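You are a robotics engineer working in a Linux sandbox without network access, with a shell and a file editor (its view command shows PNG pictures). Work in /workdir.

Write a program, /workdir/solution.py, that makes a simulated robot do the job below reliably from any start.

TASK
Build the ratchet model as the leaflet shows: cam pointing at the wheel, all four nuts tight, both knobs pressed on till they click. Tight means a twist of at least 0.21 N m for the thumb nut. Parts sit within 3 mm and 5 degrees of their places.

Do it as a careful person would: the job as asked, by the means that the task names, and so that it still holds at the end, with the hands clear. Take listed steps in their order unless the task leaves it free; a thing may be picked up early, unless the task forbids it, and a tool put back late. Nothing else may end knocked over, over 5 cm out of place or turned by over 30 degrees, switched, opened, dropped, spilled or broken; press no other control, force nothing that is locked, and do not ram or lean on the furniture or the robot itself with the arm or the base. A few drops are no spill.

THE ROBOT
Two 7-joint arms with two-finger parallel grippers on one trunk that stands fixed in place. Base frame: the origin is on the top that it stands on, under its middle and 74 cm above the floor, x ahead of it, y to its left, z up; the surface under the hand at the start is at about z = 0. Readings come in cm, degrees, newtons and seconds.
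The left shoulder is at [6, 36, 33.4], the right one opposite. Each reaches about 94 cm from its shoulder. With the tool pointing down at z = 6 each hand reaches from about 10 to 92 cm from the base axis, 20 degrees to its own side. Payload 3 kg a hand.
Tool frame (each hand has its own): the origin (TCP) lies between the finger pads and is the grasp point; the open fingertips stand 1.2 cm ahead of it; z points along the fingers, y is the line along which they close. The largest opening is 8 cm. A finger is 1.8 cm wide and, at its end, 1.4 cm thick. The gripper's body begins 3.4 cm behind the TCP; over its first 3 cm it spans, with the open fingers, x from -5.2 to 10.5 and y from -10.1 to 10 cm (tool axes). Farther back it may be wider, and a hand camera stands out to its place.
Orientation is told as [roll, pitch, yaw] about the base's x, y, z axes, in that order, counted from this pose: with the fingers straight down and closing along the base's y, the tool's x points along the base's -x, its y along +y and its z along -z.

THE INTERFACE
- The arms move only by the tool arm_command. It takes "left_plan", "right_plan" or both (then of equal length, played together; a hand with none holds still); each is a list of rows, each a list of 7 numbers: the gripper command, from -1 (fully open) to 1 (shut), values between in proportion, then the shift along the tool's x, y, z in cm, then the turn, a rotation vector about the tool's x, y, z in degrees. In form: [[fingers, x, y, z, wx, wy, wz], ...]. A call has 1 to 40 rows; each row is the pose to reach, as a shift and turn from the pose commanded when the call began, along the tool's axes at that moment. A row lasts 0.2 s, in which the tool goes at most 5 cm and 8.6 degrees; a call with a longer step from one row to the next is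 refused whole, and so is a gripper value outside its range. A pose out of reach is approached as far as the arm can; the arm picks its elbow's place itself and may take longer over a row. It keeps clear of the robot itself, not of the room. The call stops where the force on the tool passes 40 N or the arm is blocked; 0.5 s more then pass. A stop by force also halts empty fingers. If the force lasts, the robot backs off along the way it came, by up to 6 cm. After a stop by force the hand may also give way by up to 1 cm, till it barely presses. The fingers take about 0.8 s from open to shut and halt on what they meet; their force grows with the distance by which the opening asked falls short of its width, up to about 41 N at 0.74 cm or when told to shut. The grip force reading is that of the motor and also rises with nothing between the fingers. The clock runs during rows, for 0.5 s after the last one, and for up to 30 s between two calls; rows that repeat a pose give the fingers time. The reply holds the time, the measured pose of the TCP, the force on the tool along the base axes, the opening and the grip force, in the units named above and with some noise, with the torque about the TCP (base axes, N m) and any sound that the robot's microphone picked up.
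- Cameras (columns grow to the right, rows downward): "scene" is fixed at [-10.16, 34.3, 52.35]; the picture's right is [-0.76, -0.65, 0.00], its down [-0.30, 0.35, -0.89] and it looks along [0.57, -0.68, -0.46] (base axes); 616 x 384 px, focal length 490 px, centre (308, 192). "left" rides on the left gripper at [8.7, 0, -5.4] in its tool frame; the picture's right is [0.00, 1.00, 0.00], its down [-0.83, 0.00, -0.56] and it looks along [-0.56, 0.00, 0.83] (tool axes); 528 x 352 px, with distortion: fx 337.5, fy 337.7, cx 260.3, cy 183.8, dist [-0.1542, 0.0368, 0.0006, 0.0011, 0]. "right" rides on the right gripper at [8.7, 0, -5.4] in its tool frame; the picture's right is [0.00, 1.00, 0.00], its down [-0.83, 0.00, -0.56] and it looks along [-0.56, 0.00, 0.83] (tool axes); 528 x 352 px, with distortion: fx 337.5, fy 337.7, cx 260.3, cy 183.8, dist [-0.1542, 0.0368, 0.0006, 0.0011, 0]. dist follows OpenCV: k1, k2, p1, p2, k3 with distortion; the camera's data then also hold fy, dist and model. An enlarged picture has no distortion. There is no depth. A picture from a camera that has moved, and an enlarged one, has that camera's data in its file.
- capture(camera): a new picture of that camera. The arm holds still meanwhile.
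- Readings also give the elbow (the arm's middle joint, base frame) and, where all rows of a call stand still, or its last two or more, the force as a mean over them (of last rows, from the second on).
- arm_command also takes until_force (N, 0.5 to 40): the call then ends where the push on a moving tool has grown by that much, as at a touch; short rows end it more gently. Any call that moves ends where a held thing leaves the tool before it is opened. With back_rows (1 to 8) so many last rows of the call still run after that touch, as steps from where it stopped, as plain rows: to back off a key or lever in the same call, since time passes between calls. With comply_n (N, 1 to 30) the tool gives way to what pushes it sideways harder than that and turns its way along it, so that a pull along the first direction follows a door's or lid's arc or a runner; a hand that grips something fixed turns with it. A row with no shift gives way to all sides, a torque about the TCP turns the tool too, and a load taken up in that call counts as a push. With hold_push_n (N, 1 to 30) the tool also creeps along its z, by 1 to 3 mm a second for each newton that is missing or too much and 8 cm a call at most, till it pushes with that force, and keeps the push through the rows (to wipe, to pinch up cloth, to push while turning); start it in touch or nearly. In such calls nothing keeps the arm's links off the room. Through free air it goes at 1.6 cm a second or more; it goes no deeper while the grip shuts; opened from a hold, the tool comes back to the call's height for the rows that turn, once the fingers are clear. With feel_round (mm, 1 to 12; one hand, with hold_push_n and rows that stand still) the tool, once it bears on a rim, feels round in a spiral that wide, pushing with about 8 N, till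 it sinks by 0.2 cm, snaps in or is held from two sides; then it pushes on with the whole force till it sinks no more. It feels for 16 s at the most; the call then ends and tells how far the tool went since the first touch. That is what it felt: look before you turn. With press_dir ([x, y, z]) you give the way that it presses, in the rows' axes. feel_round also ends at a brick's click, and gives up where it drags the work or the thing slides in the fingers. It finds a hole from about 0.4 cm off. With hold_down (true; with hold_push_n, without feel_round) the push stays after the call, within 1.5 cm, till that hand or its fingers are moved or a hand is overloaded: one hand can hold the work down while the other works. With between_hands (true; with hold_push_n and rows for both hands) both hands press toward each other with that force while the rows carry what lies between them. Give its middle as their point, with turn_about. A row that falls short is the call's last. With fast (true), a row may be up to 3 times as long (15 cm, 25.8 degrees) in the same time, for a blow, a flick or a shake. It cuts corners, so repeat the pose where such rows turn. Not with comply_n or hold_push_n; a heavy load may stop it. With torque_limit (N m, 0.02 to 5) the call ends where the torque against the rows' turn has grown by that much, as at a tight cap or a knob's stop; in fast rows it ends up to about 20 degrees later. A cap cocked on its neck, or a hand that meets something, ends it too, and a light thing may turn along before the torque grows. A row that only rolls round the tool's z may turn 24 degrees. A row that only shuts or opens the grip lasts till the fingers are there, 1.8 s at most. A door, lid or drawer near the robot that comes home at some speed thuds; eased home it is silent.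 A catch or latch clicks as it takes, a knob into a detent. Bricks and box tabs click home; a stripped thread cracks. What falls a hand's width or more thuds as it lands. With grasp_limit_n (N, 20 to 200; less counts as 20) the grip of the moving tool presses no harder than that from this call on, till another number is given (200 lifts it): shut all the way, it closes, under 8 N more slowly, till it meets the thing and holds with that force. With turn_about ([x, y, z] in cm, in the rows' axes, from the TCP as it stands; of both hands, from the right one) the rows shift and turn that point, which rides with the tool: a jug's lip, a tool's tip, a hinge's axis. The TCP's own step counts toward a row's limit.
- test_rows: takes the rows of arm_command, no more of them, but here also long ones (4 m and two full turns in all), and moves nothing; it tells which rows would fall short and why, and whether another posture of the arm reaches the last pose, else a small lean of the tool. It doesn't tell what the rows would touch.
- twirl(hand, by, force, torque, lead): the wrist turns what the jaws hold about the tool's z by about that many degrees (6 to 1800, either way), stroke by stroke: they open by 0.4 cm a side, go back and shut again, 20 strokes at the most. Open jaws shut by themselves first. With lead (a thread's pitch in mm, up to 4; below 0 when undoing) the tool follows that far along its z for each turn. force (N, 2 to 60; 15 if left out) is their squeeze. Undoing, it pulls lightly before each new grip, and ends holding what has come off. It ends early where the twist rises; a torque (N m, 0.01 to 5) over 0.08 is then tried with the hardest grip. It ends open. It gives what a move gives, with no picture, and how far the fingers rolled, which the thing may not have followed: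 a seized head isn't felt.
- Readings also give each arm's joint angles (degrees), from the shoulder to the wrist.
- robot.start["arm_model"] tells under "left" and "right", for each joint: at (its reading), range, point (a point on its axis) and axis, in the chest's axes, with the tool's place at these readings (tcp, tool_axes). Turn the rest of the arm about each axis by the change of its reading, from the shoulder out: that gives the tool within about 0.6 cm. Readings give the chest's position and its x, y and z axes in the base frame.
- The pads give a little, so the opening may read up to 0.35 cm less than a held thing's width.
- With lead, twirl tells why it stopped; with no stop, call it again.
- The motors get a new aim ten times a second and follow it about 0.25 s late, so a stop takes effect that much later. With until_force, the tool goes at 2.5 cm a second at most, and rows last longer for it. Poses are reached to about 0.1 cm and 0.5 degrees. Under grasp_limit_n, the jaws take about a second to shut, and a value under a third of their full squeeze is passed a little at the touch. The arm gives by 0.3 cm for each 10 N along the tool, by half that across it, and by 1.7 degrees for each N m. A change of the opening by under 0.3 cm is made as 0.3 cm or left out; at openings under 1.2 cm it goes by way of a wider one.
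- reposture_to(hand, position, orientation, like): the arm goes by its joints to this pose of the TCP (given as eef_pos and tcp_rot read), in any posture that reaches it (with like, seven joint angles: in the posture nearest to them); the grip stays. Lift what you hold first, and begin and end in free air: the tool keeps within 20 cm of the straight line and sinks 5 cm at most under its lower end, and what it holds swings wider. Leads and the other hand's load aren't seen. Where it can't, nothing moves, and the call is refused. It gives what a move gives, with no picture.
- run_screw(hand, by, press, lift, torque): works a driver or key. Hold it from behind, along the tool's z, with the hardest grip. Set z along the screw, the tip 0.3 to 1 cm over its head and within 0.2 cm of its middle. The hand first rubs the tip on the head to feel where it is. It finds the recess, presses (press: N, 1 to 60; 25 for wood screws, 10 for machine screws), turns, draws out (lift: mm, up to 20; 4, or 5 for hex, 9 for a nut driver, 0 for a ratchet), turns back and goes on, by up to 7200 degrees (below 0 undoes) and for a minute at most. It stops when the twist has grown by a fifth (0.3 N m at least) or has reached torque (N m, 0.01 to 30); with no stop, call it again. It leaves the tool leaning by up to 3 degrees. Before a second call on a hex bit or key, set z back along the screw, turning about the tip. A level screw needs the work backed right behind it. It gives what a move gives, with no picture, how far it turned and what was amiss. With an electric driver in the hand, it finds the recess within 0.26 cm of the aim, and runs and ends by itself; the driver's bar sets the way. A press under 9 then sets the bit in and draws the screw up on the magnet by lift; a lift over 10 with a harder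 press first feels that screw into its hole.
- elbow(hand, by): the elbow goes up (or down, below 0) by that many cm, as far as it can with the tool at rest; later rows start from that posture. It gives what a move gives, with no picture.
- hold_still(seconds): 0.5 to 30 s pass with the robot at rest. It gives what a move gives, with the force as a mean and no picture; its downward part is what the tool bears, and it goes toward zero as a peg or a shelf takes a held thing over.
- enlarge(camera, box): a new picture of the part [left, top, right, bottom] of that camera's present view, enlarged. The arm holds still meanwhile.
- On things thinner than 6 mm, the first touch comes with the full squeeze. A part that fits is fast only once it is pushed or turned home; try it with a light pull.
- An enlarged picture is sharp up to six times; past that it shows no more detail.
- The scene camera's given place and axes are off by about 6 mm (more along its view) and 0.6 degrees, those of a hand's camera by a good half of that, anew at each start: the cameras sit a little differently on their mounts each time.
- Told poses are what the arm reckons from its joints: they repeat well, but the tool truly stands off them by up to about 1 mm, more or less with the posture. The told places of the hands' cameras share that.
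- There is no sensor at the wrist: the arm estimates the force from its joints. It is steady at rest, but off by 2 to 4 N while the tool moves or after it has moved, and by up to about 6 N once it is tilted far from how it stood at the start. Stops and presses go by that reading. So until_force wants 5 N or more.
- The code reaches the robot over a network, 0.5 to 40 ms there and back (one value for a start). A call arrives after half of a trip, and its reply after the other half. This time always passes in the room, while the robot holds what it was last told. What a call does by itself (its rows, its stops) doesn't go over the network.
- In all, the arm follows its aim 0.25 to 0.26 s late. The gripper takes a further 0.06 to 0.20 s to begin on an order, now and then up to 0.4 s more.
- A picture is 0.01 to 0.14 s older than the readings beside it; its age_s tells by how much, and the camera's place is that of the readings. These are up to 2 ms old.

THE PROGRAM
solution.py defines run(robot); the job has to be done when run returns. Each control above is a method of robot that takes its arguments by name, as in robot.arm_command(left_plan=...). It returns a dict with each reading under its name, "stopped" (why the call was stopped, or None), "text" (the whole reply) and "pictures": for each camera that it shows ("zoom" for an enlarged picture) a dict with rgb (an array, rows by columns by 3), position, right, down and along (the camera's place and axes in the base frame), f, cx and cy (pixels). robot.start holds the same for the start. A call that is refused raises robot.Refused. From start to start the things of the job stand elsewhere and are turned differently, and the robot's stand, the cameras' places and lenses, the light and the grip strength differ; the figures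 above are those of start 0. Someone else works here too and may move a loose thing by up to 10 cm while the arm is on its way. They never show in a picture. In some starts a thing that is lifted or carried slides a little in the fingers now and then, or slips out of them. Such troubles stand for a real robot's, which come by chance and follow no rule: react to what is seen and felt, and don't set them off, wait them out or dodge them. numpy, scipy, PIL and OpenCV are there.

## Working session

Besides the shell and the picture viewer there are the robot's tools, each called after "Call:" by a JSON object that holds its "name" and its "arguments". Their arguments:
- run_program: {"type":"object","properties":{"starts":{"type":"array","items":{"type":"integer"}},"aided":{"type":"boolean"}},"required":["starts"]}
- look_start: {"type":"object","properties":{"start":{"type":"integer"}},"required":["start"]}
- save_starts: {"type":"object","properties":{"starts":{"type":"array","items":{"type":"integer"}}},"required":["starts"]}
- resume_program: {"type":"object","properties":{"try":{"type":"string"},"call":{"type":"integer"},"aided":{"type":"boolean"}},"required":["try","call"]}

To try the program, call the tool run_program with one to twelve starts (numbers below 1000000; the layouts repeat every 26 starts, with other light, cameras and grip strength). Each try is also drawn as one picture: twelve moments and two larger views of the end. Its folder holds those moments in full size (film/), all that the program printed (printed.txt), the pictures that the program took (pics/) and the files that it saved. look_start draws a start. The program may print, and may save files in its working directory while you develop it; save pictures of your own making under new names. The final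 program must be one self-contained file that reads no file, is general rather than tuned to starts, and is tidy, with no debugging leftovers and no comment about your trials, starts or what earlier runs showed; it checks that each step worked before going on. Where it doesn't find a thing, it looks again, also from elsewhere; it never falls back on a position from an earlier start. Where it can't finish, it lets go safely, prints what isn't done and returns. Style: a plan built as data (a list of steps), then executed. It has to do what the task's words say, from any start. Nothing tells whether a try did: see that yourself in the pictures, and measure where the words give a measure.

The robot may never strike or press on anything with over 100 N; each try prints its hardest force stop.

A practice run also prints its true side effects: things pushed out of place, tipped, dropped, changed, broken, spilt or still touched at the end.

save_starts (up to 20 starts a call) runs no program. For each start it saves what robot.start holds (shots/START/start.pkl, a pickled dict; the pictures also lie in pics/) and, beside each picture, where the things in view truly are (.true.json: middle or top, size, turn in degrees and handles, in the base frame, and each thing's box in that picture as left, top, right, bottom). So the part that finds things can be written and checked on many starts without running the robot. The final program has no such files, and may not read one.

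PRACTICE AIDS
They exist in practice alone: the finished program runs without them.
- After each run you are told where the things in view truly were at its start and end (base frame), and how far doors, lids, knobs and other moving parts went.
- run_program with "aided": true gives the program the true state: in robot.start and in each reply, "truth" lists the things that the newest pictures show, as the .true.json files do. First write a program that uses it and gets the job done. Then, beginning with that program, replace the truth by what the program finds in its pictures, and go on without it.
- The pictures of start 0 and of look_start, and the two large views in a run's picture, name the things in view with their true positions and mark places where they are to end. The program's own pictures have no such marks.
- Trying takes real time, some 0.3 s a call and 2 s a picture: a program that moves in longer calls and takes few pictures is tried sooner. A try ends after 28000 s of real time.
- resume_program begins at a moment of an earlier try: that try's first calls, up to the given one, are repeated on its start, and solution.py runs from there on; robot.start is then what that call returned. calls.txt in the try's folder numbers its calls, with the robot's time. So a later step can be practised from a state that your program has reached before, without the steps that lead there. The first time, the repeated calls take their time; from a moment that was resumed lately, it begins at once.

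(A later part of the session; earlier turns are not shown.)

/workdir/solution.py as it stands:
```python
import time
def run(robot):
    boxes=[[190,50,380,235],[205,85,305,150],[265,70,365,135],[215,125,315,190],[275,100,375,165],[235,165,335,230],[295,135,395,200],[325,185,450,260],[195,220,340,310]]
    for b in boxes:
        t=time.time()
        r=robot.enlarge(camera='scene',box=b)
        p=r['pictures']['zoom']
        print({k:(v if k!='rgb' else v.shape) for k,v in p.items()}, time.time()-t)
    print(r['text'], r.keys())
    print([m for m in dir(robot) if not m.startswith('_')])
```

View /workdir/v/a.png

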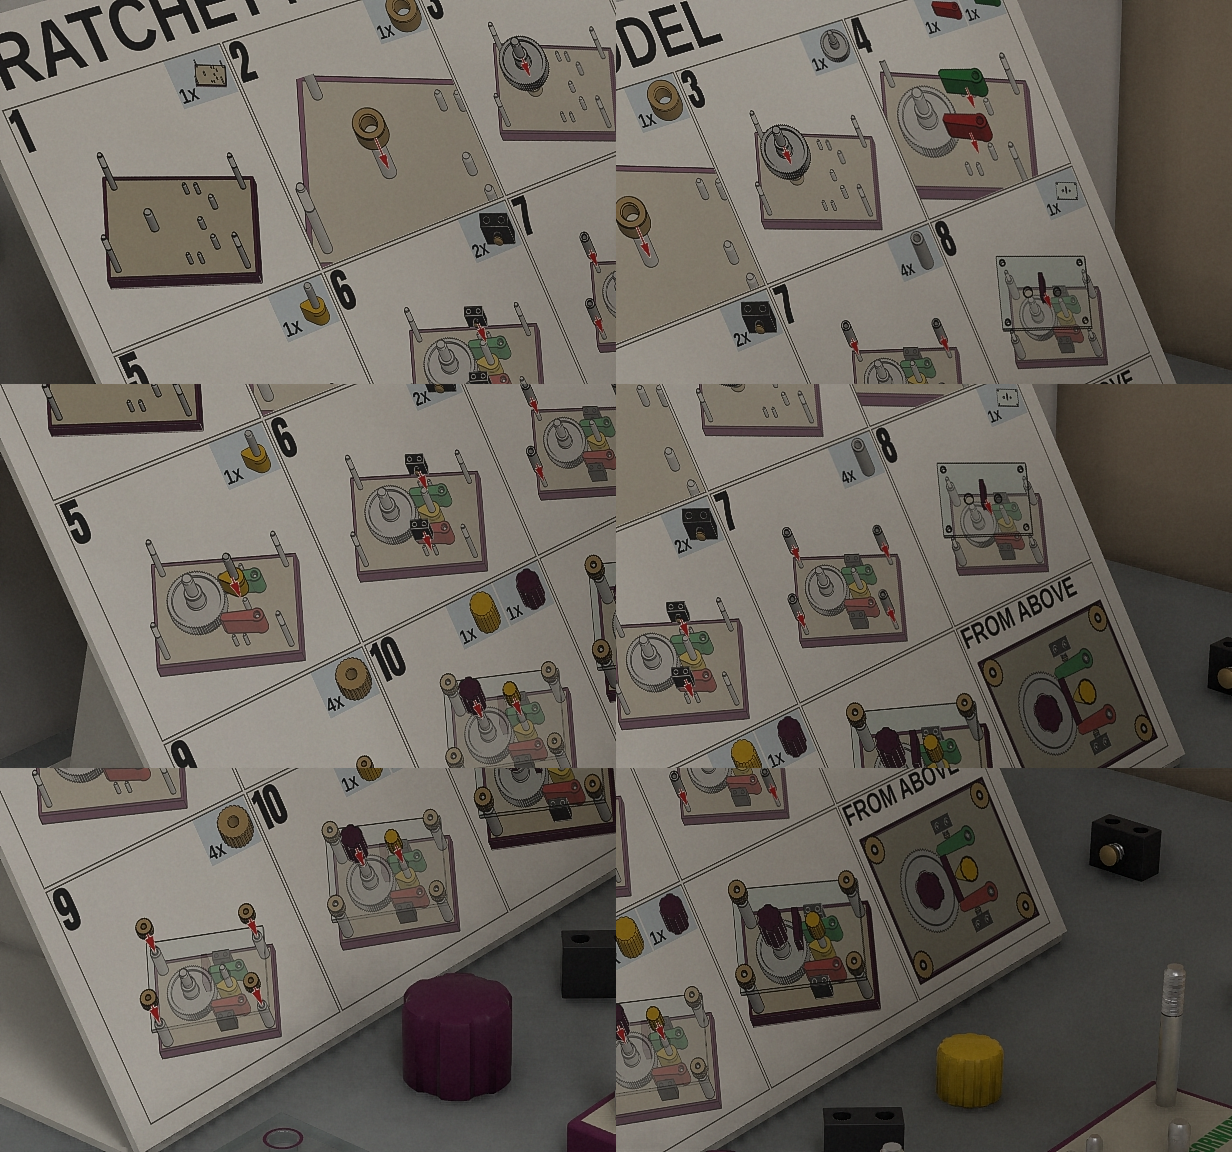

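View /workdir/v/b.png

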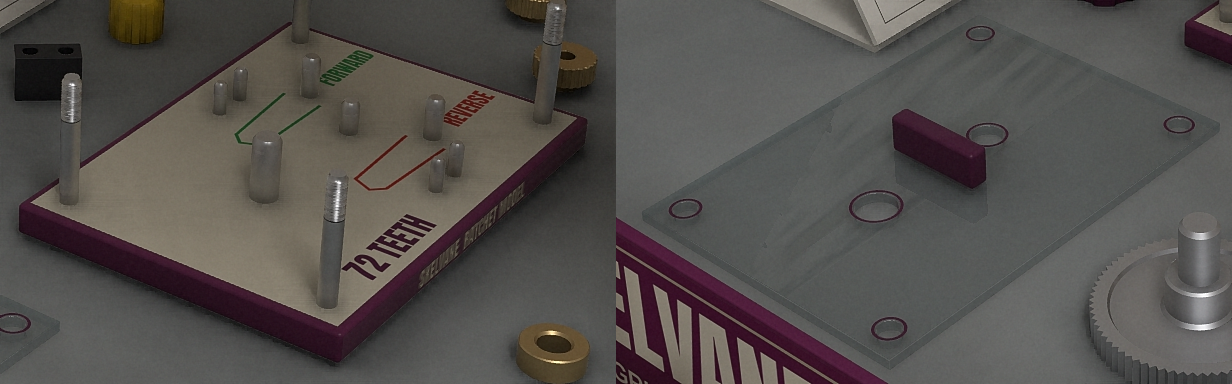

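```bash
cd /workdir; python3 -c "
import pickle,numpy as np
for s in range(26):
    d=pickle.load(open(f'shots/{s}/start.pkl','rb'))
    m=d['arm_model']
    print(s,'L',m['left']['point'][0],'R',m['right']['point'][0],m['right']['axis'][0],'Rtcp',d['right_eef_pos'],'Ltcp',d['left_eef_pos'],'cam',d['pictures']['scene']['position'],d['pictures']['scene']['rgb'].shape,d['pictures']['right']['rgb'].shape,d['pictures']['right']['f'],d['pictures']['right']['cx'])
"
python3 -c "
import cv2,numpy as np,pickle
for g,name in (([12,13,14,15,16,17],'a'),([18,19,20,21,22,24],'b')):
    ims=[pickle.load(open(f'/workdir/shots/{s}/start.pkl','rb'))['pictures']['scene']['rgb'][:,:,::-1] for s in g]
    cv2.imwrite(f'/workdir/v/scenes_{name}.png',np.vstack([np.hstack(ims[i:i+2]) for i in (0,2,4)]))
"
```

```text
0 L [6.0, 36.0, 0.0] R [6.0, -36.0, 0.0] [0.0, 0.0, 1.0] Rtcp [6.64, -66.79, 31.55] Ltcp [59.33, -2.99, 26.0] cam [-10.16  34.3   52.35] (384, 616, 3) (352, 528, 3) 337.5 260.3
1 L [6.0, 36.0, 0.0] R [6.0, -36.0, 0.0] [0.0, 0.0, 1.0] Rtcp [42.8, -51.78, 33.6] Ltcp [53.32, -3.69, 25.11] cam [-17.02  26.21 114.55] (384, 616, 3) (352, 528, 3) 337.5 260.3
2 L [6.0, 36.0, 0.0] R [6.0, -36.0, 0.0] [0.0, 0.0, 1.0] Rtcp [37.92, -55.46, 29.37] Ltcp [55.02, -10.18, 33.25] cam [-9.9  -2.49 88.8 ] (384, 616, 3) (352, 528, 3) 337.5 260.3
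3 L [6.0, 36.0, 0.0] R [6.0, -36.0, 0.0] [0.0, 0.0, 1.0] Rtcp [41.62, -50.71, 35.87] Ltcp [57.88, -4.52, 34.72] cam [-5.9  21.66 87.21] (384, 616, 3) (352, 528, 3) 337.5 260.3
4 L [6.0, 36.0, 0.0] R [6.0, -36.0, 0.0] [0.0, 0.0, 1.0] Rtcp [6.9, -77.96, 28.25] Ltcp [55.62, -4.3, 32.02] cam [-6.76 34.35 66.96] (384, 616, 3) (352, 528, 3) 337.5 260.3
5 L [6.0, 36.0, 0.0] R [6.0, -36.0, 0.0] [0.0, 0.0, 1.0] Rtcp [28.26, -39.46, 33.18] Ltcp [55.43, -7.7, 27.64] cam [  6.12   9.41 106.71] (384, 616, 3) (352, 528, 3) 337.5 260.3
6 L [6.0, 36.0, 0.0] R [6.0, -36.0, 0.0] [0.0, 0.0, 1.0] Rtcp [45.01, -49.88, 30.99] Ltcp [57.85, -11.06, 32.91] cam [-3.79 12.27 93.91] (384, 616, 3) (352, 528, 3) 337.5 260.3
7 L [6.0, 36.0, 0.0] R [6.0, -36.0, 0.0] [0.0, 0.0, 1.0] Rtcp [37.73, -41.98, 30.77] Ltcp [55.25, -5.84, 34.14] cam [  4.24  -5.1  100.58] (384, 616, 3) (352, 528, 3) 337.5 260.3
8 L [6.0, 36.0, 0.0] R [6.0, -36.0, 0.0] [0.0, 0.0, 1.0] Rtcp [26.54, -40.63, 33.11] Ltcp [55.58, -6.98, 25.13] cam [-4.2  42.47 82.63] (384, 616, 3) (352, 528, 3) 337.5 260.3
9 L [6.0, 36.0, 0.0] R [6.0, -36.0, 0.0] [0.0, 0.0, 1.0] Rtcp [46.32, -51.94, 26.48] Ltcp [60.46, -7.51, 32.69] cam [  3.33   0.19 108.01] (384, 616, 3) (352, 528, 3) 337.5 260.3
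10 L [6.0, 36.0, 0.0] R [6.0, -36.0, 0.0] [0.0, 0.0, 1.0] Rtcp [33.56, -35.06, 34.78] Ltcp [55.46, -7.27, 35.52] cam [-17.03  35.43  74.77] (384, 616, 3) (352, 528, 3) 337.5 260.3
11 L [6.0, 36.0, 0.0] R [6.0, -36.0, 0.0] [0.0, 0.0, 1.0] Rtcp [42.38, -47.85, 35.77] Ltcp [57.99, -3.85, 26.78] cam [-14.58  36.02  86.21] (384, 616, 3) (352, 528, 3) 337.5 260.3
12 L [6.0, 36.0, 0.0] R [6.0, -36.0, 0.0] [0.0, 0.0, 1.0] Rtcp [40.37, -51.78, 29.92] Ltcp [58.35, -7.05, 32.03] cam [-4.9  34.53 71.51] (384, 616, 3) (352, 528, 3) 337.5 260.3
13 L [6.0, 36.0, 0.0] R [6.0, -36.0, 0.0] [0.0, 0.0, 1.0] Rtcp [6.67, -66.8, 32.72] Ltcp [60.49, -7.81, 32.98] cam [ 6.76 17.97 90.82] (384, 616, 3) (352, 528, 3) 337.5 260.3
14 L [6.0, 36.0, 0.0] R [6.0, -36.0, 0.0] [0.0, 0.0, 1.0] Rtcp [34.61, -44.72, 28.99] Ltcp [55.53, -7.04, 33.15] cam [  6.54  13.64 107.58] (384, 616, 3) (352, 528, 3) 337.5 260.3
15 L [6.0, 36.0, 0.0] R [6.0, -36.0, 0.0] [0.0, 0.0, 1.0] Rtcp [27.58, -39.92, 35.83] Ltcp [55.81, -4.28, 34.64] cam [  6.4   -5.72 109.9 ] (384, 616, 3) (352, 528, 3) 337.5 260.3
16 L [6.0, 36.0, 0.0] R [6.0, -36.0, 0.0] [0.0, 0.0, 1.0] Rtcp [43.04, -42.96, 25.74] Ltcp [60.97, 3.2, 35.63] cam [  1.28   4.31 106.75] (384, 616, 3) (352, 528, 3) 337.5 260.3
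17 L [6.0, 36.0, 0.0] R [6.0, -36.0, 0.0] [0.0, 0.0, 1.0] Rtcp [35.88, -48.78, 31.92] Ltcp [62.39, -7.04, 28.43] cam [ -9.01  25.96 124.2 ] (384, 616, 3) (352, 528, 3) 337.5 260.3
18 L [6.0, 36.0, 0.0] R [6.0, -36.0, 0.0] [0.0, 0.0, 1.0] Rtcp [6.69, -66.77, 30.52] Ltcp [51.85, -4.65, 33.32] cam [-10.97  -4.12  88.73] (384, 616, 3) (352, 528, 3) 337.5 260.3
19 L [6.0, 36.0, 0.0] R [6.0, -36.0, 0.0] [0.0, 0.0, 1.0] Rtcp [42.58, -41.97, 35.31] Ltcp [57.08, 1.28, 35.3] cam [  3.87  -9.51 107.81] (384, 616, 3) (352, 528, 3) 337.5 260.3
20 L [6.0, 36.0, 0.0] R [6.0, -36.0, 0.0] [0.0, 0.0, 1.0] Rtcp [6.65, -66.75, 28.27] Ltcp [51.92, -7.76, 25.4] cam [10.63 18.92 78.76] (384, 616, 3) (352, 528, 3) 337.5 260.3
21 L [6.0, 36.0, 0.0] R [6.0, -36.0, 0.0] [0.0, 0.0, 1.0] Rtcp [15.63, -65.22, 28.97] Ltcp [59.47, -3.36, 24.86] cam [-4.5   6.36 91.  ] (384, 616, 3) (352, 528, 3) 337.5 260.3
22 L [6.0, 36.0, 0.0] R [6.0, -36.0, 0.0] [0.0, 0.0, 1.0] Rtcp [34.84, -43.68, 34.04] Ltcp [55.81, -4.05, 35.78] cam [ -4.75  -4.94 101.4 ] (384, 616, 3) (352, 528, 3) 337.5 260.3
23 L [6.0, 36.0, 0.0] R [6.0, -36.0, 0.0] [0.0, 0.0, 1.0] Rtcp [34.78, -43.93, 26.79] Ltcp [55.53, -6.58, 31.49] cam [-14.17  29.9   81.96] (384, 616, 3) (352, 528, 3) 337.5 260.3
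24 L [6.0, 36.0, 0.0] R [6.0, -36.0, 0.0] [0.0, 0.0, 1.0] Rtcp [39.65, -48.86, 26.47] Ltcp [55.88, -10.83, 26.82] cam [ 0.91 29.19 91.56] (384, 616, 3) (352, 528, 3) 337.5 260.3
25 L [6.0, 36.0, 0.0] R [6.0, -36.0, 0.0] [0.0, 0.0, 1.0] Rtcp [6.68, -66.76, 33.16] Ltcp [58.88, -10.64, 31.19] cam [-10.53  27.43  73.88] (384, 616, 3) (352, 528, 3) 337.5 260.3
```

View /workdir/v/scenes_b.png

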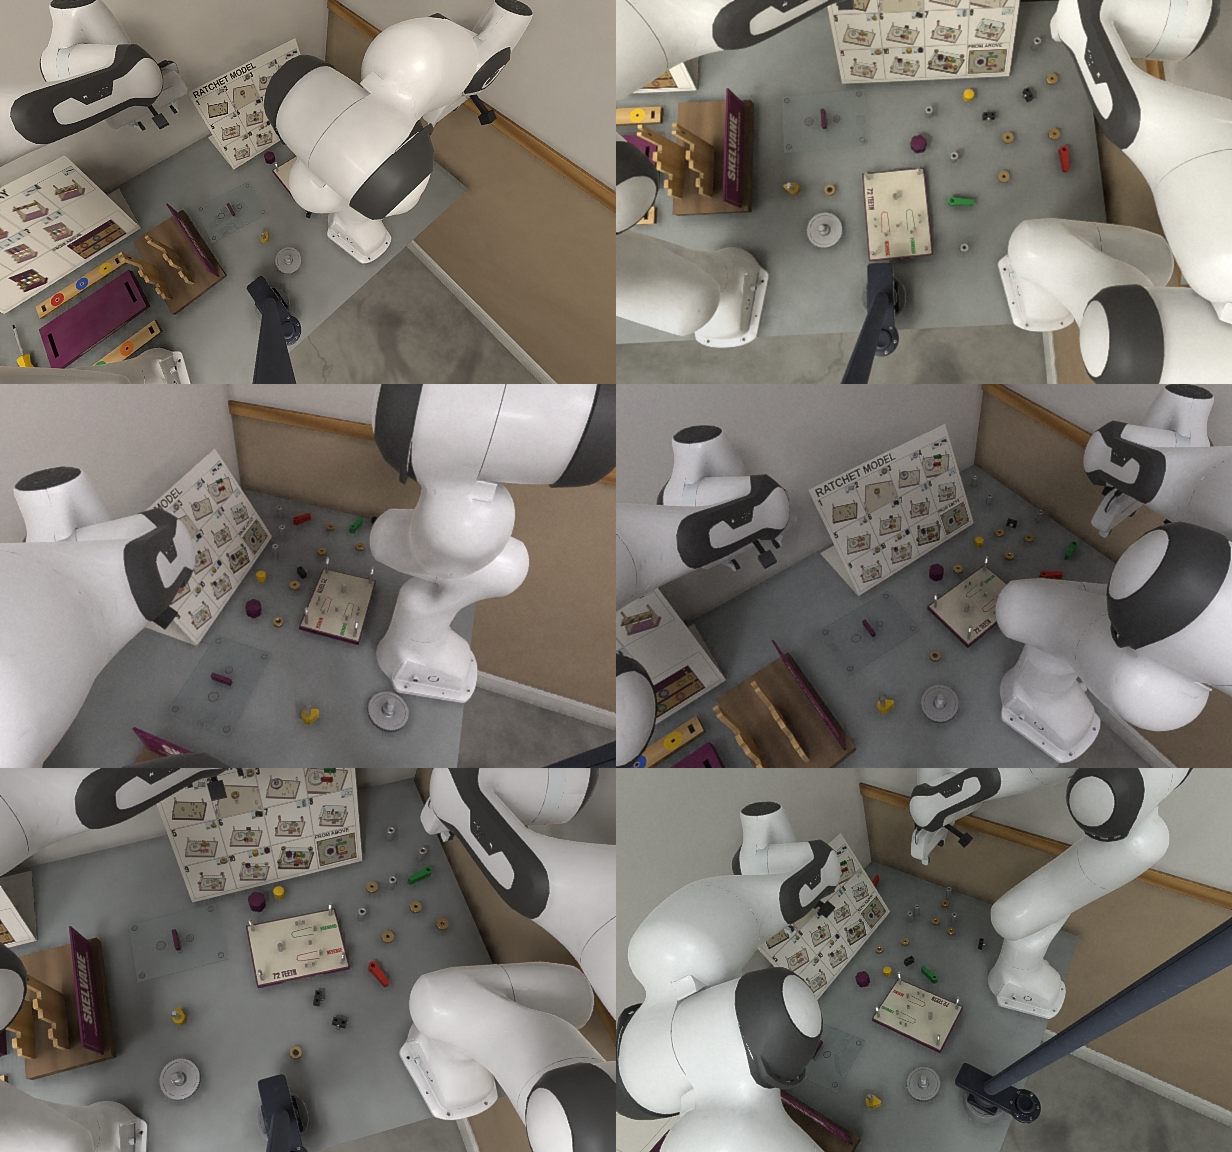

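```bash
cd /workdir; mkdir -p dev; cat > dev/probe_lib.py <<'E'
import time, json, pickle
import numpy as np, cv2
from scipy.spatial.transform import Rotation as Rot
R0=np.diag([-1.,1.,-1.])
def rot(rpy): return Rot.from_euler('xyz',rpy,degrees=True).as_matrix()@R0
def down(yaw,pitch=0): return Rot.from_euler('ZY',[yaw,pitch],degrees=True).as_matrix()@R0
class Hand:
    def __init__(s,robot,name):
        s.robot=robot; s.name=name; s.read(robot.start); s.p=s.mp.copy(); s.R=s.mR.copy(); s.g=-1.
    def read(s,r):
        s.last=r
        s.mp=np.array(r[s.name+'_eef_pos'],float); s.mR=rot(r[s.name+'_tcp_rot'])
    def rows(s,p,R,g,step=4.,turn=8.):
        d=s.R.T@(np.array(p,float)-s.p); w=Rot.from_matrix(s.R.T@R).as_rotvec(degrees=True)
        n=max(1,int(np.ceil(max(np.linalg.norm(d)/step,np.linalg.norm(w)/turn))))
        return [[float(g)]+[float(x) for x in np.r_[d,w]*(i+1)/n] for i in range(n)]
    def move(s,p,R=None,g=None,step=4.,turn=8.,hold=1,**kw):
        R=s.R if R is None else R; g=s.g if g is None else g
        rows=s.rows(p,R,g,step,turn); rows+= [rows[-1]]*hold
        t=time.time()
        r=s.robot.arm_command(**{s.name+'_plan':rows},**kw)
        s.read(r); s.p=np.array(p,float); s.R=R; s.g=g
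        e=s.mp-s.p; a=Rot.from_matrix(s.mR@R.T).as_rotvec(degrees=True)
        print('move',np.round(p,2),'err',e.round(2),a.round(2),'F',r[s.name+'_ft_force'],'w',r[s.name+'_grip_width'],'stop',r['stopped'],'t',r['clock'],'real %.1f'%(time.time()-t),list(r['pictures']),r[s.name+'_joint angles'])
        if r['stopped']: s.p=s.mp.copy(); s.R=s.mR.copy()
        return r
def project(pic,P):
    d=np.array(P,float)-pic['position']; x=d@pic['right']/(d@pic['along']); y=d@pic['down']/(d@pic['along'])
    if 'dist' in pic:
        k1,k2,p1,p2,k3=pic['dist']; r2=x*x+y*y; f=1+k1*r2+k2*r2*r2
        x,y=x*f+2*p1*x*y+p2*(r2+2*x*x), y*f+p1*(r2+2*y*y)+2*p2*x*y
    return np.array([pic['cx']+pic['f']*x, pic['cy']+pic.get('fy',pic['f'])*y])
def zoom_at(robot,name,pic,P,k):
    u,v=project(pic,P); w,h=528/k/2,352/k/2
    u=min(max(u,w),528-w); v=min(max(v,h),352-h)
    return robot.enlarge(camera=name,box=[int(u-w),int(v-h),int(u+w),int(v+h)])
E
cat dev/probe_lib.py > solution.py; cat >> solution.py <<'E'
def run(robot):
    print(robot.start['truth'])
    H=Hand(robot,'right')
    r=H.move([45,-18,30],down(0))
    print(r['text']); print(r.keys())
    r=H.move([44,-16,22],down(0,-20))
    pic=robot.capture(camera='right')['pictures']['right']
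    for y in (0,110,220):
        for x in (40,190,340):
            robot.enlarge(camera='right',box=[x,y,x+176,y+117])
    r=H.move([30,-10,22],down(0,20))
    pic=robot.capture(camera='right')['pictures']['right']
    zoom_at(robot,'right',pic,[30.5,-10,2],1.5)
    r=H.move([38,-10,18],down(0,30))
    pic=robot.capture(camera='right')['pictures']['right']
    zoom_at(robot,'right',pic,[30.5,-10,2],1.5)
    r=robot.test_rows(right_plan=H.rows([14.5,-44.4,1],down(0),-1))
    print(r['text'])
E
```

```text
(no output)
```

Call:
{"name": "run_program", "arguments": {"starts": [7], "aided": true}}

```text
start 7: the program ran to its end; ended at 7 s after 19 calls; force stops 0; side effects: none; picture: runs/006_start7/film.png
truly, at the start (base frame, cm): ratchet model base middle [30.5, -10.0, 3.7], turned -91.0 degrees; wide bronze bush middle [20.0, -26.0, 0.5], turned 1.0 degrees; toothed ratchet wheel middle [18.9, 9.6, 2.5], turned -116.0 degrees; green model pawl middle [32.1, -34.5, 1.1], turned -17.0 degrees; red model pawl middle [49.4, -37.2, 1.1], turned -95.0 degrees; yellow selector cam middle [27.6, 26.4, 2.9], turned -44.0 degrees; black spring block middle [17.6, -3.6, 1.1], turned -136.0 degrees; black spring block middle [11.6, -15.3, 1.1], turned 71.0 degrees; cover spacer middle [39.8, -40.1, 1.9], turned -46.0 degrees; cover spacer middle [42.2, -20.1, 1.9], turned -131.0 degrees; cover spacer middle [43.3, -9.1, 1.9], turned -157.0 degrees; cover spacer middle [26.8, -25.6, 1.9], turned -16.0 degrees; clear model cover middle [43.0, 14.5, 1.2], turned -94.0 degrees; thumb nut middle [43.9, -30.0, 0.8], turned -27.0 degrees; thumb nut middle [24.8, -34.6, 0.8], turned -146.0 degrees; thumb nut middle [36.3, -27.6, 0.8], turned 66.0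 degrees
truly, at the end (base frame, cm): ratchet model base middle [30.5, -10.0, 3.7], turned -91.0 degrees; wide bronze bush middle [20.0, -26.0, 0.5], turned 1.0 degrees; toothed ratchet wheel middle [18.9, 9.6, 2.5], turned -116.0 degrees; green model pawl middle [32.1, -34.5, 1.1], turned -17.0 degrees; red model pawl middle [49.4, -37.2, 1.1], turned -95.0 degrees; yellow selector cam middle [27.6, 26.4, 2.9], turned -44.0 degrees; black spring block middle [17.6, -3.6, 1.1], turned -136.0 degrees; black spring block middle [11.6, -15.3, 1.1], turned 71.0 degrees; cover spacer middle [42.2, -20.1, 1.9], turned -131.0 degrees; cover spacer middle [43.3, -9.1, 1.9], turned -157.0 degrees; cover spacer middle [26.8, -25.6, 1.9], turned -16.0 degrees; clear model cover middle [43.0, 14.5, 1.2], turned -94.0 degrees; thumb nut middle [43.9, -30.0, 0.8], turned -27.0 degrees; thumb nut middle [24.8, -34.6, 0.8], turned -146.0 degrees; thumb nut middle [36.3, -27.6, 0.8], turned 66.0 degrees; big purple knob middle [43.9, -3.2, 1.6], turned -62.0 degrees
clear model cover', 'centre': [43.0, 14.5, 1.2], 'size': [20.6, 14.6, 2.3], 'yaw': -94.0, 'tilt': 0, 'foot_top_z': [0.0, 2.3]}, {'name': 'thumb nut', 'centre': [43.9, -30.0, 0.8], 'size': [2.8, 2.8, 1.5], 'yaw': -27.0, 'tilt': 0, 'foot_top_z': [0.0, 1.5]}, {'name': 'thumb nut', 'centre': [24.8, -34.6, 0.8], 'size': [2.8, 2.8, 1.5], 'yaw': -146.0, 'tilt': 0, 'foot_top_z': [0.0, 1.5]}, {'name': 'thumb nut', 'centre': [36.3, -27.6, 0.8], 'size': [2.8, 2.8, 1.5], 'yaw': 66.0, 'tilt': 0, 'foot_top_z': [0.0, 1.5]}]
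move [ 45 -18  30] err [-0.02  0.01  0.01] [-0.1  0.1  0.1] F [-1.4, 0.6, 1.1] w 8.0 stop None t 2.2 real 0.7 [] [0.0, -19.9, 24.0, 143.0, 9.6, 55.8, 17.2]
clock: 2.2
left_eef_pos: [55.24, -5.86, 34.14]
left_tcp_rot: [0.0, 0.0, 0.0]
left_ft_force: [-0.1, 0.0, -0.2]
left_torque: [0.04, 0.1, -0.06]
left_grip_width: 8.0
left_finger_force: 0.1
left_joint angles: [36.9, 16.9, 3.9, 94.6, -1.2, 68.5, 41.2]
left_elbow: [19.29, 25.3, 61.19]
right_eef_pos: [44.98, -17.99, 30.01]
right_tcp_rot: [-0.1, 0.1, 0.1]
right_ft_force: [-1.4, 0.6, 1.1]
right_torque: [-0.08, -0.4, 0.19]
right_grip_width: 8.0
right_finger_force: 0.1
right_joint angles: [0.0, -19.9, 24.0, 143.0, 9.6, 55.8, 17.2]
right_elbow: [2.3, -32.6, 65.7]
right joints allow a turn about the tool's z of: [100.0, -240.0]
chest position: [-0.01, 0.01, 33.4]
chest axes: [[1.0, 0.0001, 0.0], [-0.0001, 1.0, 0.0], [0.0, 0.0, 1.0]]
dict_keys(['stopped', 'text', 'clock', 'left_eef_pos', 'left_tcp_rot', 'left_ft_force', 'left_torque', 'left_grip_width', 'left_finger_force', 'left_joint angles', 'left_elbow', 'right_eef_pos', 'right_tcp_rot', 'right_ft_force', 'right_torque', 'right_grip_width', 'right_finger_force', 'right_joint angles', 'right_elbow', "right joints allow a turn about the tool's z of", 'chest position', 'chest axes', 'truth', 'pictures'])
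move [ 44 -16  22] err [0.04 0.05 0.07] [-0.19  0.1  -0.17] F [-1.3, 0.1, -0.4] w 8.0 stop None t 3.5 real 0.4 [] [-4.7, -18.2, 36.8, 160.2, 0.3, 17.7, 32.1]
move [ 30 -10  22] err [-0.09 -0.01  0.03] [ 0.  -0.1  0.2] F [0.0, 1.0, 3.4] w 8.0 stop None t 5.7 real 0.5 [] [13.5, -17.3, 28.3, 151.0, 23.4, 62.4, 25.2]
move [ 38 -10  18] err [-5.78 -0.05  2.87] [-0.1  -7.1  -0.16] F [-1.5, 1.2, 0.7] w 8.0 stop None t 6.6 real 0.4 [] [11.3, -10.6, 27.4, 147.1, 20.9, 62.8, 24.7]
right hand would fall short: row 5, 6, 7, 8, 9, 10, 11, 12 (row 5: joint 4 at its end (1 is at the shoulder); short by 1.9 cm and 1.0 degrees; no clear posture reaches the last pose from here)
```

```bash
cd /workdir; cat > dev/mont.py <<'E'
import sys,cv2,numpy as np,glob
def mont(files,out,cols=2,scale=1.0,gain=1.0):
    ims=[cv2.imread(f) if isinstance(f,str) else f for f in files]
    h=max(i.shape[0] for i in ims); w=max(i.shape[1] for i in ims)
    rows=-(-len(ims)//cols); M=np.zeros((rows*h,cols*w,3),np.uint8)
    for k,i in enumerate(ims):
        i=np.clip(i.astype(float)*gain,0,255).astype(np.uint8)
        if isinstance(files[k],str): cv2.putText(i,files[k].split('/')[-1][:-4],(3,14),0,0.45,(0,255,255),1)
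        M[k//cols*h:k//cols*h+i.shape[0],k%cols*w:k%cols*w+i.shape[1]]=i
    if scale!=1: M=cv2.resize(M,None,fx=scale,fy=scale,interpolation=cv2.INTER_AREA if scale<1 else cv2.INTER_CUBIC)
    cv2.imwrite(out,M)
if __name__=='__main__':
    run=sys.argv[1]; cols=int(sys.argv[2]); gain=float(sys.argv[3]); scale=float(sys.argv[4])
    d=glob.glob(f'/workdir/runs/{run}*')[0]
    fs=[]
    for a in sys.argv[5:]:
        r=range(int(a.split('-')[0]),int(a.split('-')[-1])+1)
        for n in r: fs+=sorted(glob.glob(f'{d}/pics/{n:03d}_*.png'))
    mont(fs,'/workdir/v/a.png',cols,scale,gain)
E
ls runs/006_start7/pics/*.png; python3 -c "
import sys;sys.path.insert(0,'dev')
from mont import *
f=sorted(glob.glob('runs/006_start7/pics/*.png'))[3:]
mont([cv2.imread(x)[::-1,::-1] for x in f[1:10][::-1]],'v/a.png',3,1,1.7)
mont([f[0]]+f[10:],'v/b.png',2,1,1.5)
"
```

```text
runs/006_start7/pics/000_left.png
runs/006_start7/pics/000_right.png
runs/006_start7/pics/000_scene.png
runs/006_start7/pics/003_right.png
runs/006_start7/pics/004_zoom.png
runs/006_start7/pics/005_zoom.png
runs/006_start7/pics/006_zoom.png
runs/006_start7/pics/007_zoom.png
runs/006_start7/pics/008_zoom.png
runs/006_start7/pics/009_zoom.png
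runs/006_start7/pics/010_zoom.png
runs/006_start7/pics/011_zoom.png
runs/006_start7/pics/012_zoom.png
runs/006_start7/pics/015_right.png
runs/006_start7/pics/016_zoom.png
runs/006_start7/pics/018_right.png
runs/006_start7/pics/019_zoom.png
```

View /workdir/v/a.png

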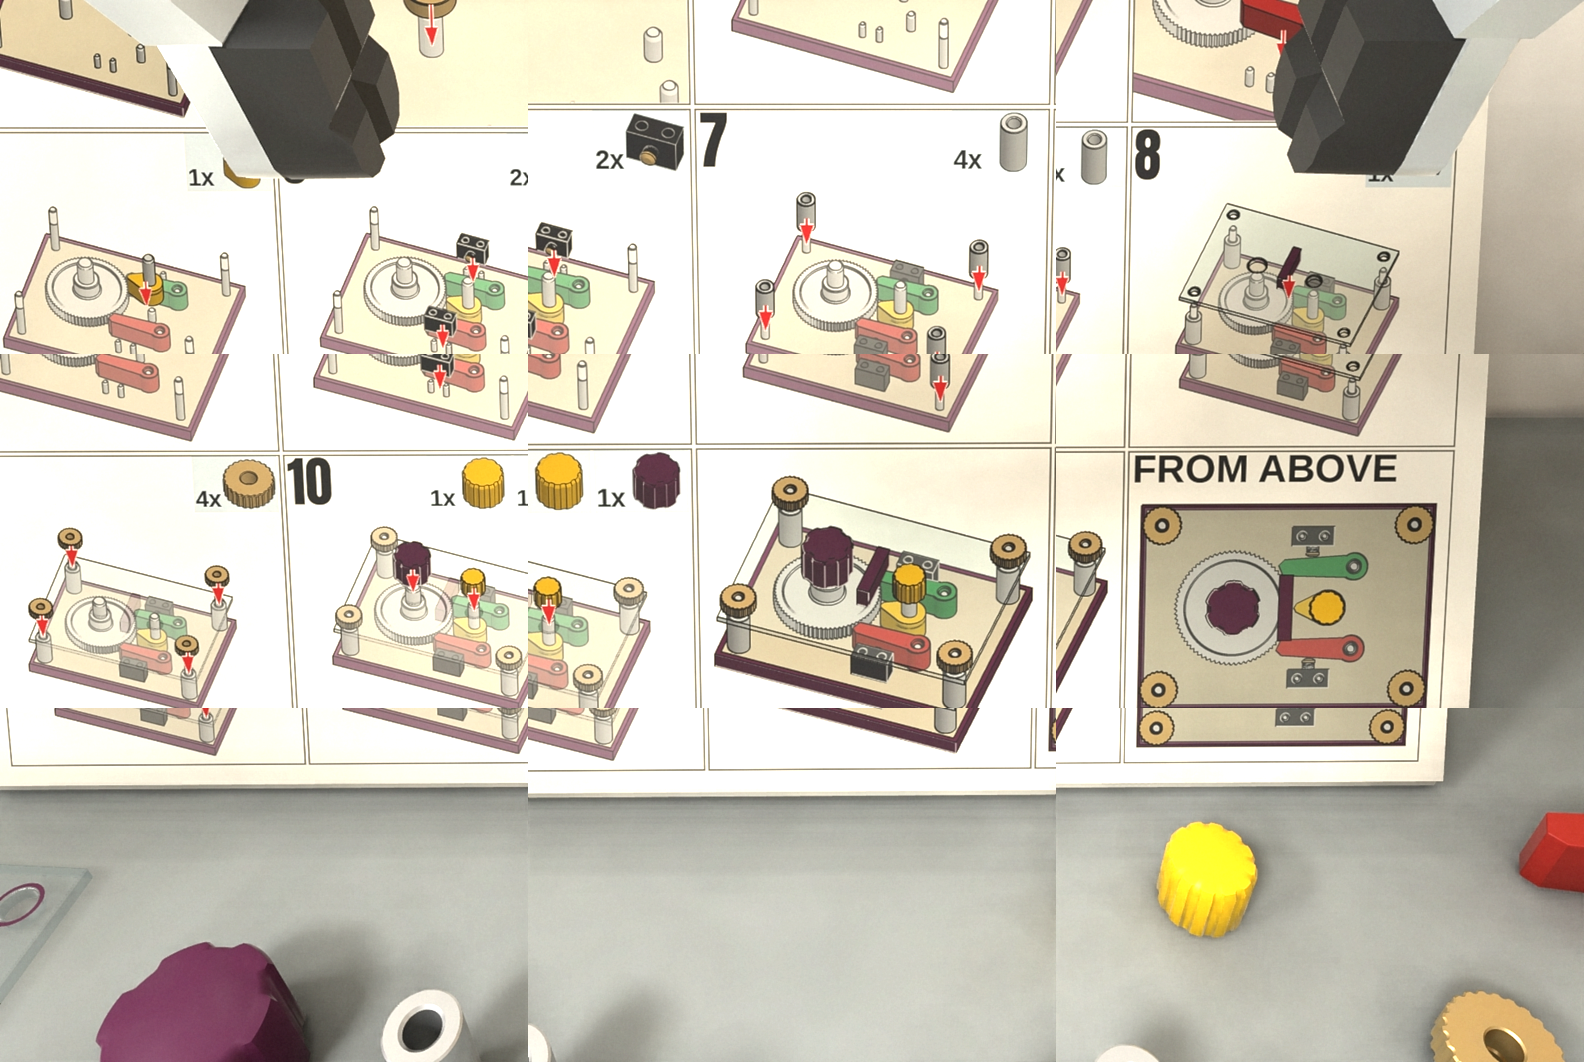

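View /workdir/v/b.png

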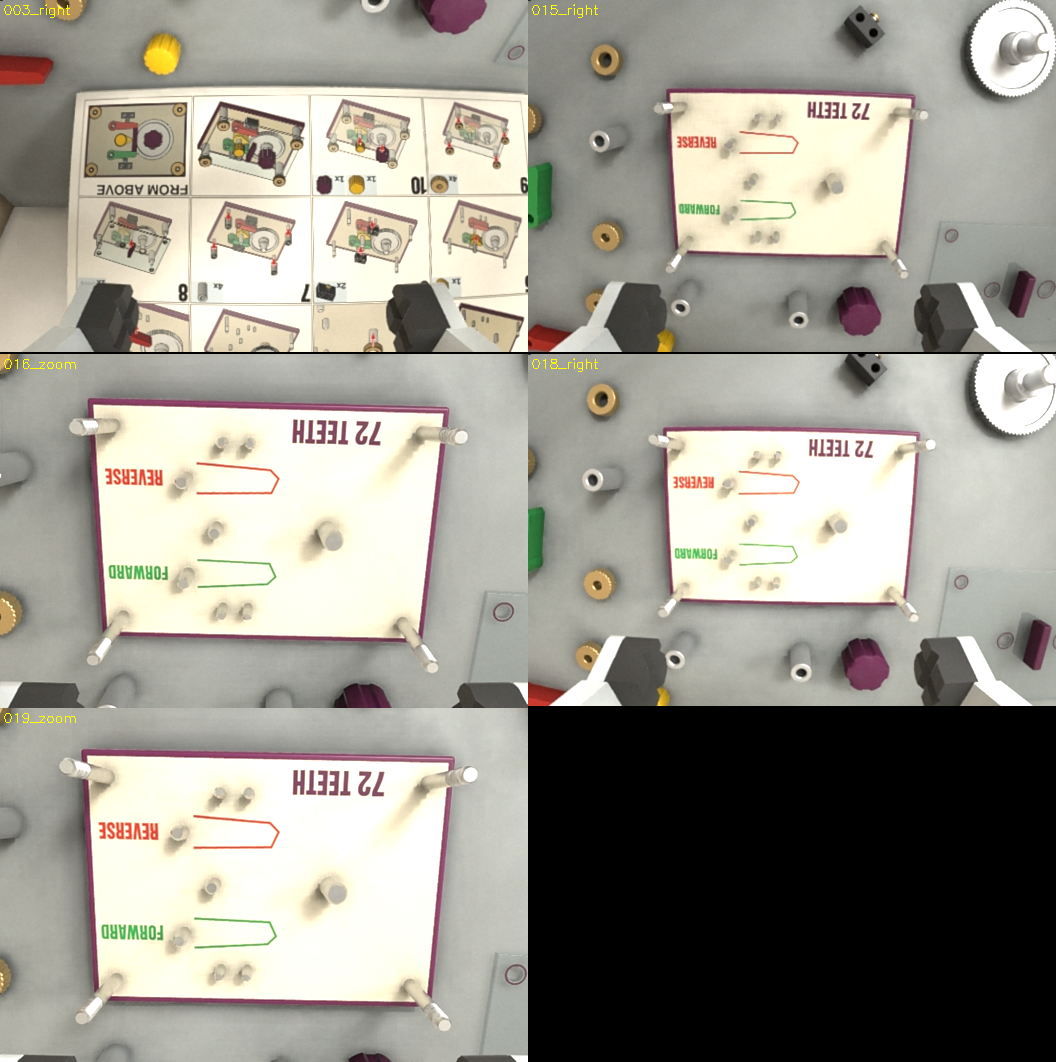

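```bash
cd /workdir; cat >> dev/probe_lib.py <<'E'
CAMP=np.array([8.7,0,-5.4]); CAMA=np.array([-0.563,0,0.826])
def view_pose(P,dist,yaw,tilt):
    R=down(yaw,34.3-tilt)
    return np.array(P,float)-R@(CAMP+CAMA*dist),R
LOG=[]
def shot(robot,H,P,ks,tag):
    r=robot.capture(camera=H.name); pic=r['pictures'][H.name]
    LOG.append(dict(tag=tag,pic=pic,p=H.mp,R=H.mR,q=H.last[H.name+'_joint angles'],truth=r.get('truth'),text=r['text']))
    for Q,k in (ks if isinstance(ks,list) else [(P,ks)]):
        z=zoom_at(robot,H.name,pic,Q,k)['pictures']['zoom']
        LOG.append(dict(tag=tag+'z',pic=z,p=H.mp,R=H.mR,Q=Q))
def save(): pickle.dump(LOG,open('log.pkl','wb'))
E
cat dev/probe_lib.py > solution.py; cat >> solution.py <<'E'
def run(robot):
    H=Hand(robot,'right'); L=Hand(robot,'left')
    L.move([35,45,45],down(0))
    B=np.array([30.5,-10,1.3])
    def bp(x,y,z): return B+np.array([y,-x,z])
    pts=[(bp(-3.5,0,2),5),(bp(2.5,0,1),5),(bp(3,3.8,1),4),(bp(3,-3.8,1),4)]+[(bp(a,b,4),4) for a in (-9,9) for b in (-6,6)]
    for yaw,tilt,d in ((0,34,30),(0,0,30),(45,34,30),(90,34,30),(90,10,30),(135,34,30),(180,34,30),(180,50,30),(90,55,30),(0,34,30),(-45,34,30),(-90,34,30)):
        p,R=view_pose(B,d,yaw,tilt)
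        H.move(p,R,hold=3)
        shot(robot,H,B,[(B,1.3)]+pts,'base')
    parts={'bush':[20,-26,.5],'green':[32.1,-34.5,1.1],'red':[49.4,-37.2,1.1],'spacer':[42.2,-20.1,1.9],'nut':[36.3,-27.6,.8],'yknob':[47.5,-22.5,1],'pknob':[43.9,-3.2,1.6],'block':[17.6,-3.6,1.1],'wheel':[18.9,9.6,2.5],'cover':[43,14.5,1],'cam':[27.6,26.4,2.9]}
    p,R=view_pose(B,32,0,34); H.move(p,R)
    for n,P in parts.items():
        k={'wheel':3,'cover':1.5,'green':4,'red':4,'cam':4}.get(n,6)
        views=((0,34),(0,5),(60,45),(90,34)) if n not in('bush',) else ((90,34),(180,34),(180,10))
        for yaw,tilt in views:
            p,R=view_pose(P,28,yaw,tilt)
            H.move(p,R,hold=3)
            shot(robot,H,P,k,n)
        H.move(H.p+[0,0,5],down(30))
    save()
E
```

```text
(no output)
```

Call:
{"name": "run_program", "arguments": {"starts": [7], "aided": true}}

```text
start 7: the program ran to its end; ended at 135 s after 274 calls; force stops 0; side effects: pressed on wallx- with the arm or base; picture: runs/007_start7/film.png
truly, at the start (base frame, cm): ratchet model base middle [30.5, -10.0, 3.7], turned -91.0 degrees; wide bronze bush middle [20.0, -26.0, 0.5], turned 1.0 degrees; toothed ratchet wheel middle [18.9, 9.6, 2.5], turned -116.0 degrees; green model pawl middle [32.1, -34.5, 1.1], turned -17.0 degrees; red model pawl middle [49.4, -37.2, 1.1], turned -95.0 degrees; yellow selector cam middle [27.6, 26.4, 2.9], turned -44.0 degrees; black spring block middle [17.6, -3.6, 1.1], turned -136.0 degrees; black spring block middle [11.6, -15.3, 1.1], turned 71.0 degrees; cover spacer middle [39.8, -40.1, 1.9], turned -46.0 degrees; cover spacer middle [42.2, -20.1, 1.9], turned -131.0 degrees; cover spacer middle [43.3, -9.1, 1.9], turned -157.0 degrees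; cover spacer middle [26.8, -25.6, 1.9], turned -16.0 degrees; clear model cover middle [43.0, 14.5, 1.2], turned -94.0 degrees; thumb nut middle [43.9, -30.0, 0.8], turned -27.0 degrees; thumb nut middle [24.8, -34.6, 0.8], turned -146.0 degrees; thumb nut middle [36.3, -27.6, 0.8], turned 66.0 degrees
truly, at the end (base frame, cm): ratchet model base middle [30.5, -10.0, 3.7], turned -91.0 degrees; wide bronze bush middle [20.0, -26.0, 0.5], turned 1.0 degrees; toothed ratchet wheel middle [18.9, 9.6, 2.5], turned -116.0 degrees; green model pawl middle [32.1, -34.5, 1.1], turned -17.0 degrees; red model pawl middle [49.4, -37.2, 1.1], turned -95.0 degrees; yellow selector cam middle [27.6, 26.4, 2.9], turned -44.0 degrees; black spring block middle [17.6, -3.6, 1.1], turned -136.0 degrees; black spring block middle [11.6, -15.3, 1.1], turned 71.0 degrees; cover spacer middle [26.8, -25.6, 1.9], turned -16.0 degrees; clear model cover middle [43.0, 14.5, 1.2], turned -94.0 degrees; thumb nut middle [24.8, -34.6, 0.8], turned -146.0 degrees; small yellow knob middle [48.9, -23.8, 1.1], turned -65.0 degrees; stepped display side middle [31.0, 47.0, 10.1], turned -90.0 degrees; stepped display side middle [31.0, 40.0, 10.1], turned -90.0 degrees; display sign middle [35.0, 33.0, 6.0], turned 0.0 degrees; model leaflet middle [62.4, -12.0, 13.3], turned -90.0 degrees
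.3, -0.6, 1.2] w 8.0 stop None t 111.8 real 0.2 [] [153.0, 14.1, -98.2, 150.5, -142.6, -32.3, 119.8]
move [13.78  0.74 18.61] err [  5.34 -11.11  -4.94] [ 5.94 -5.9  41.82] F [-0.2, 0.8, 0.3] w 8.0 stop None t 113.4 real 0.6 [] [163.6, 10.5, -126.7, 167.6, -105.4, -22.8, 44.0]
move [18.9   2.63 20.26] err [ 2.64 -8.43 -4.11] [ 5.83 -6.08 41.75] F [-0.8, 1.1, 0.8] w 8.0 stop None t 115.5 real 0.5 [] [136.1, 19.0, -85.1, 143.8, -139.8, -32.6, 67.0]
move [18.9   2.63 25.26] err [ 2.5  -8.87 -6.45] [ 4.72 -7.49 67.6 ] F [0.3, 0.0, -0.1] w 8.0 stop None t 117.1 real 0.5 [] [148.4, 10.9, -93.7, 141.5, -156.7, -32.9, 118.7]
move [36.03 14.5  18.76] err [-14.97 -18.4   -0.43] [  3.45 -10.49  94.11] F [-1.1, -1.0, 0.8] w 8.0 stop None t 117.8 real 0.3 [] [140.1, 13.7, -84.2, 139.5, -151.6, -32.5, 119.6]
move [45.52 14.5  19.92] err [-24.54 -18.3   -1.69] [ 27.47 -32.59  91.84] F [-0.6, -0.4, 0.4] w 8.0 stop None t 118.7 real 0.2 [] [139.6, 13.8, -83.6, 139.5, -151.2, -32.4, 119.3]
move [37.88  5.64 17.11] err [ -8.04 -11.39  -4.42] [ 23.58 -29.69  87.17] F [0.3, -1.0, -0.5] w 8.0 stop stopped in row 10 (right hand): the arm was blocked; the commanded pose is now the measured one t 122.0 real 0.7 [] [143.2, -40.0, -115.2, 141.1, -163.5, -11.6, 30.0]
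move [43.    7.53 18.76] err [-9.77 -9.91 -4.41] [ 29.02 -11.7   44.67] F [-0.5, 0.0, -1.1] w 8.0 stop None t 123.3 real 0.5 [] [164.8, -24.8, -128.4, 133.1, -155.5, -16.1, 52.5]
move [43.    7.53 23.76] err [ -9.75 -12.45  -5.14] [ 29.25 -12.02  45.11] F [1.5, 0.4, 0.2] w 8.0 stop None t 125.8 real 0.7 [] [159.4, -13.5, -130.5, 138.7, -135.2, -24.8, 90.8]
move [20.63 26.4  20.66] err [ -5.6  -32.1   -4.52] [ 28.22 -14.94  56.04] F [-0.3, 0.5, -0.7] w 8.0 stop None t 128.0 real 0.8 [] [115.8, -22.4, -70.9, 165.6, -129.9, -1.6, 115.0]
move [30.12 26.4  21.82] err [-13.77 -30.39  -4.37] [ 38.68 -33.92  50.53] F [-0.4, 0.3, 1.2] w 8.0 stop None t 129.4 real 0.4 [] [70.5, -4.2, -22.1, 156.0, -124.8, -21.9, 118.7]
move [22.48 17.54 19.01] err [ -5.41 -22.51  -3.15] [18.95  3.76  8.74] F [0.7, 0.1, 0.4] w 8.0 stop None t 131.1 real 0.5 [] [48.0, -6.9, -5.7, 173.5, -74.6, -21.6, 51.7]
move [27.6  19.43 20.66] err [ -5.58 -22.35  -2.8 ] [18.92  3.41  8.26] F [-1.1, -0.4, 1.1] w 8.0 stop None t 133.2 real 0.5 [] [50.2, 4.0, -1.7, 140.9, -145.6, -28.7, 100.6]
move [27.6  19.43 25.66] err [ -5.44 -22.85  -6.26] [19.61 -3.15 48.66] F [0.9, 1.4, 1.0] w 8.0 stop None t 134.8 real 0.4 [] [89.1, 2.3, -42.1, 141.3, -144.2, -31.6, 118.2]
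```

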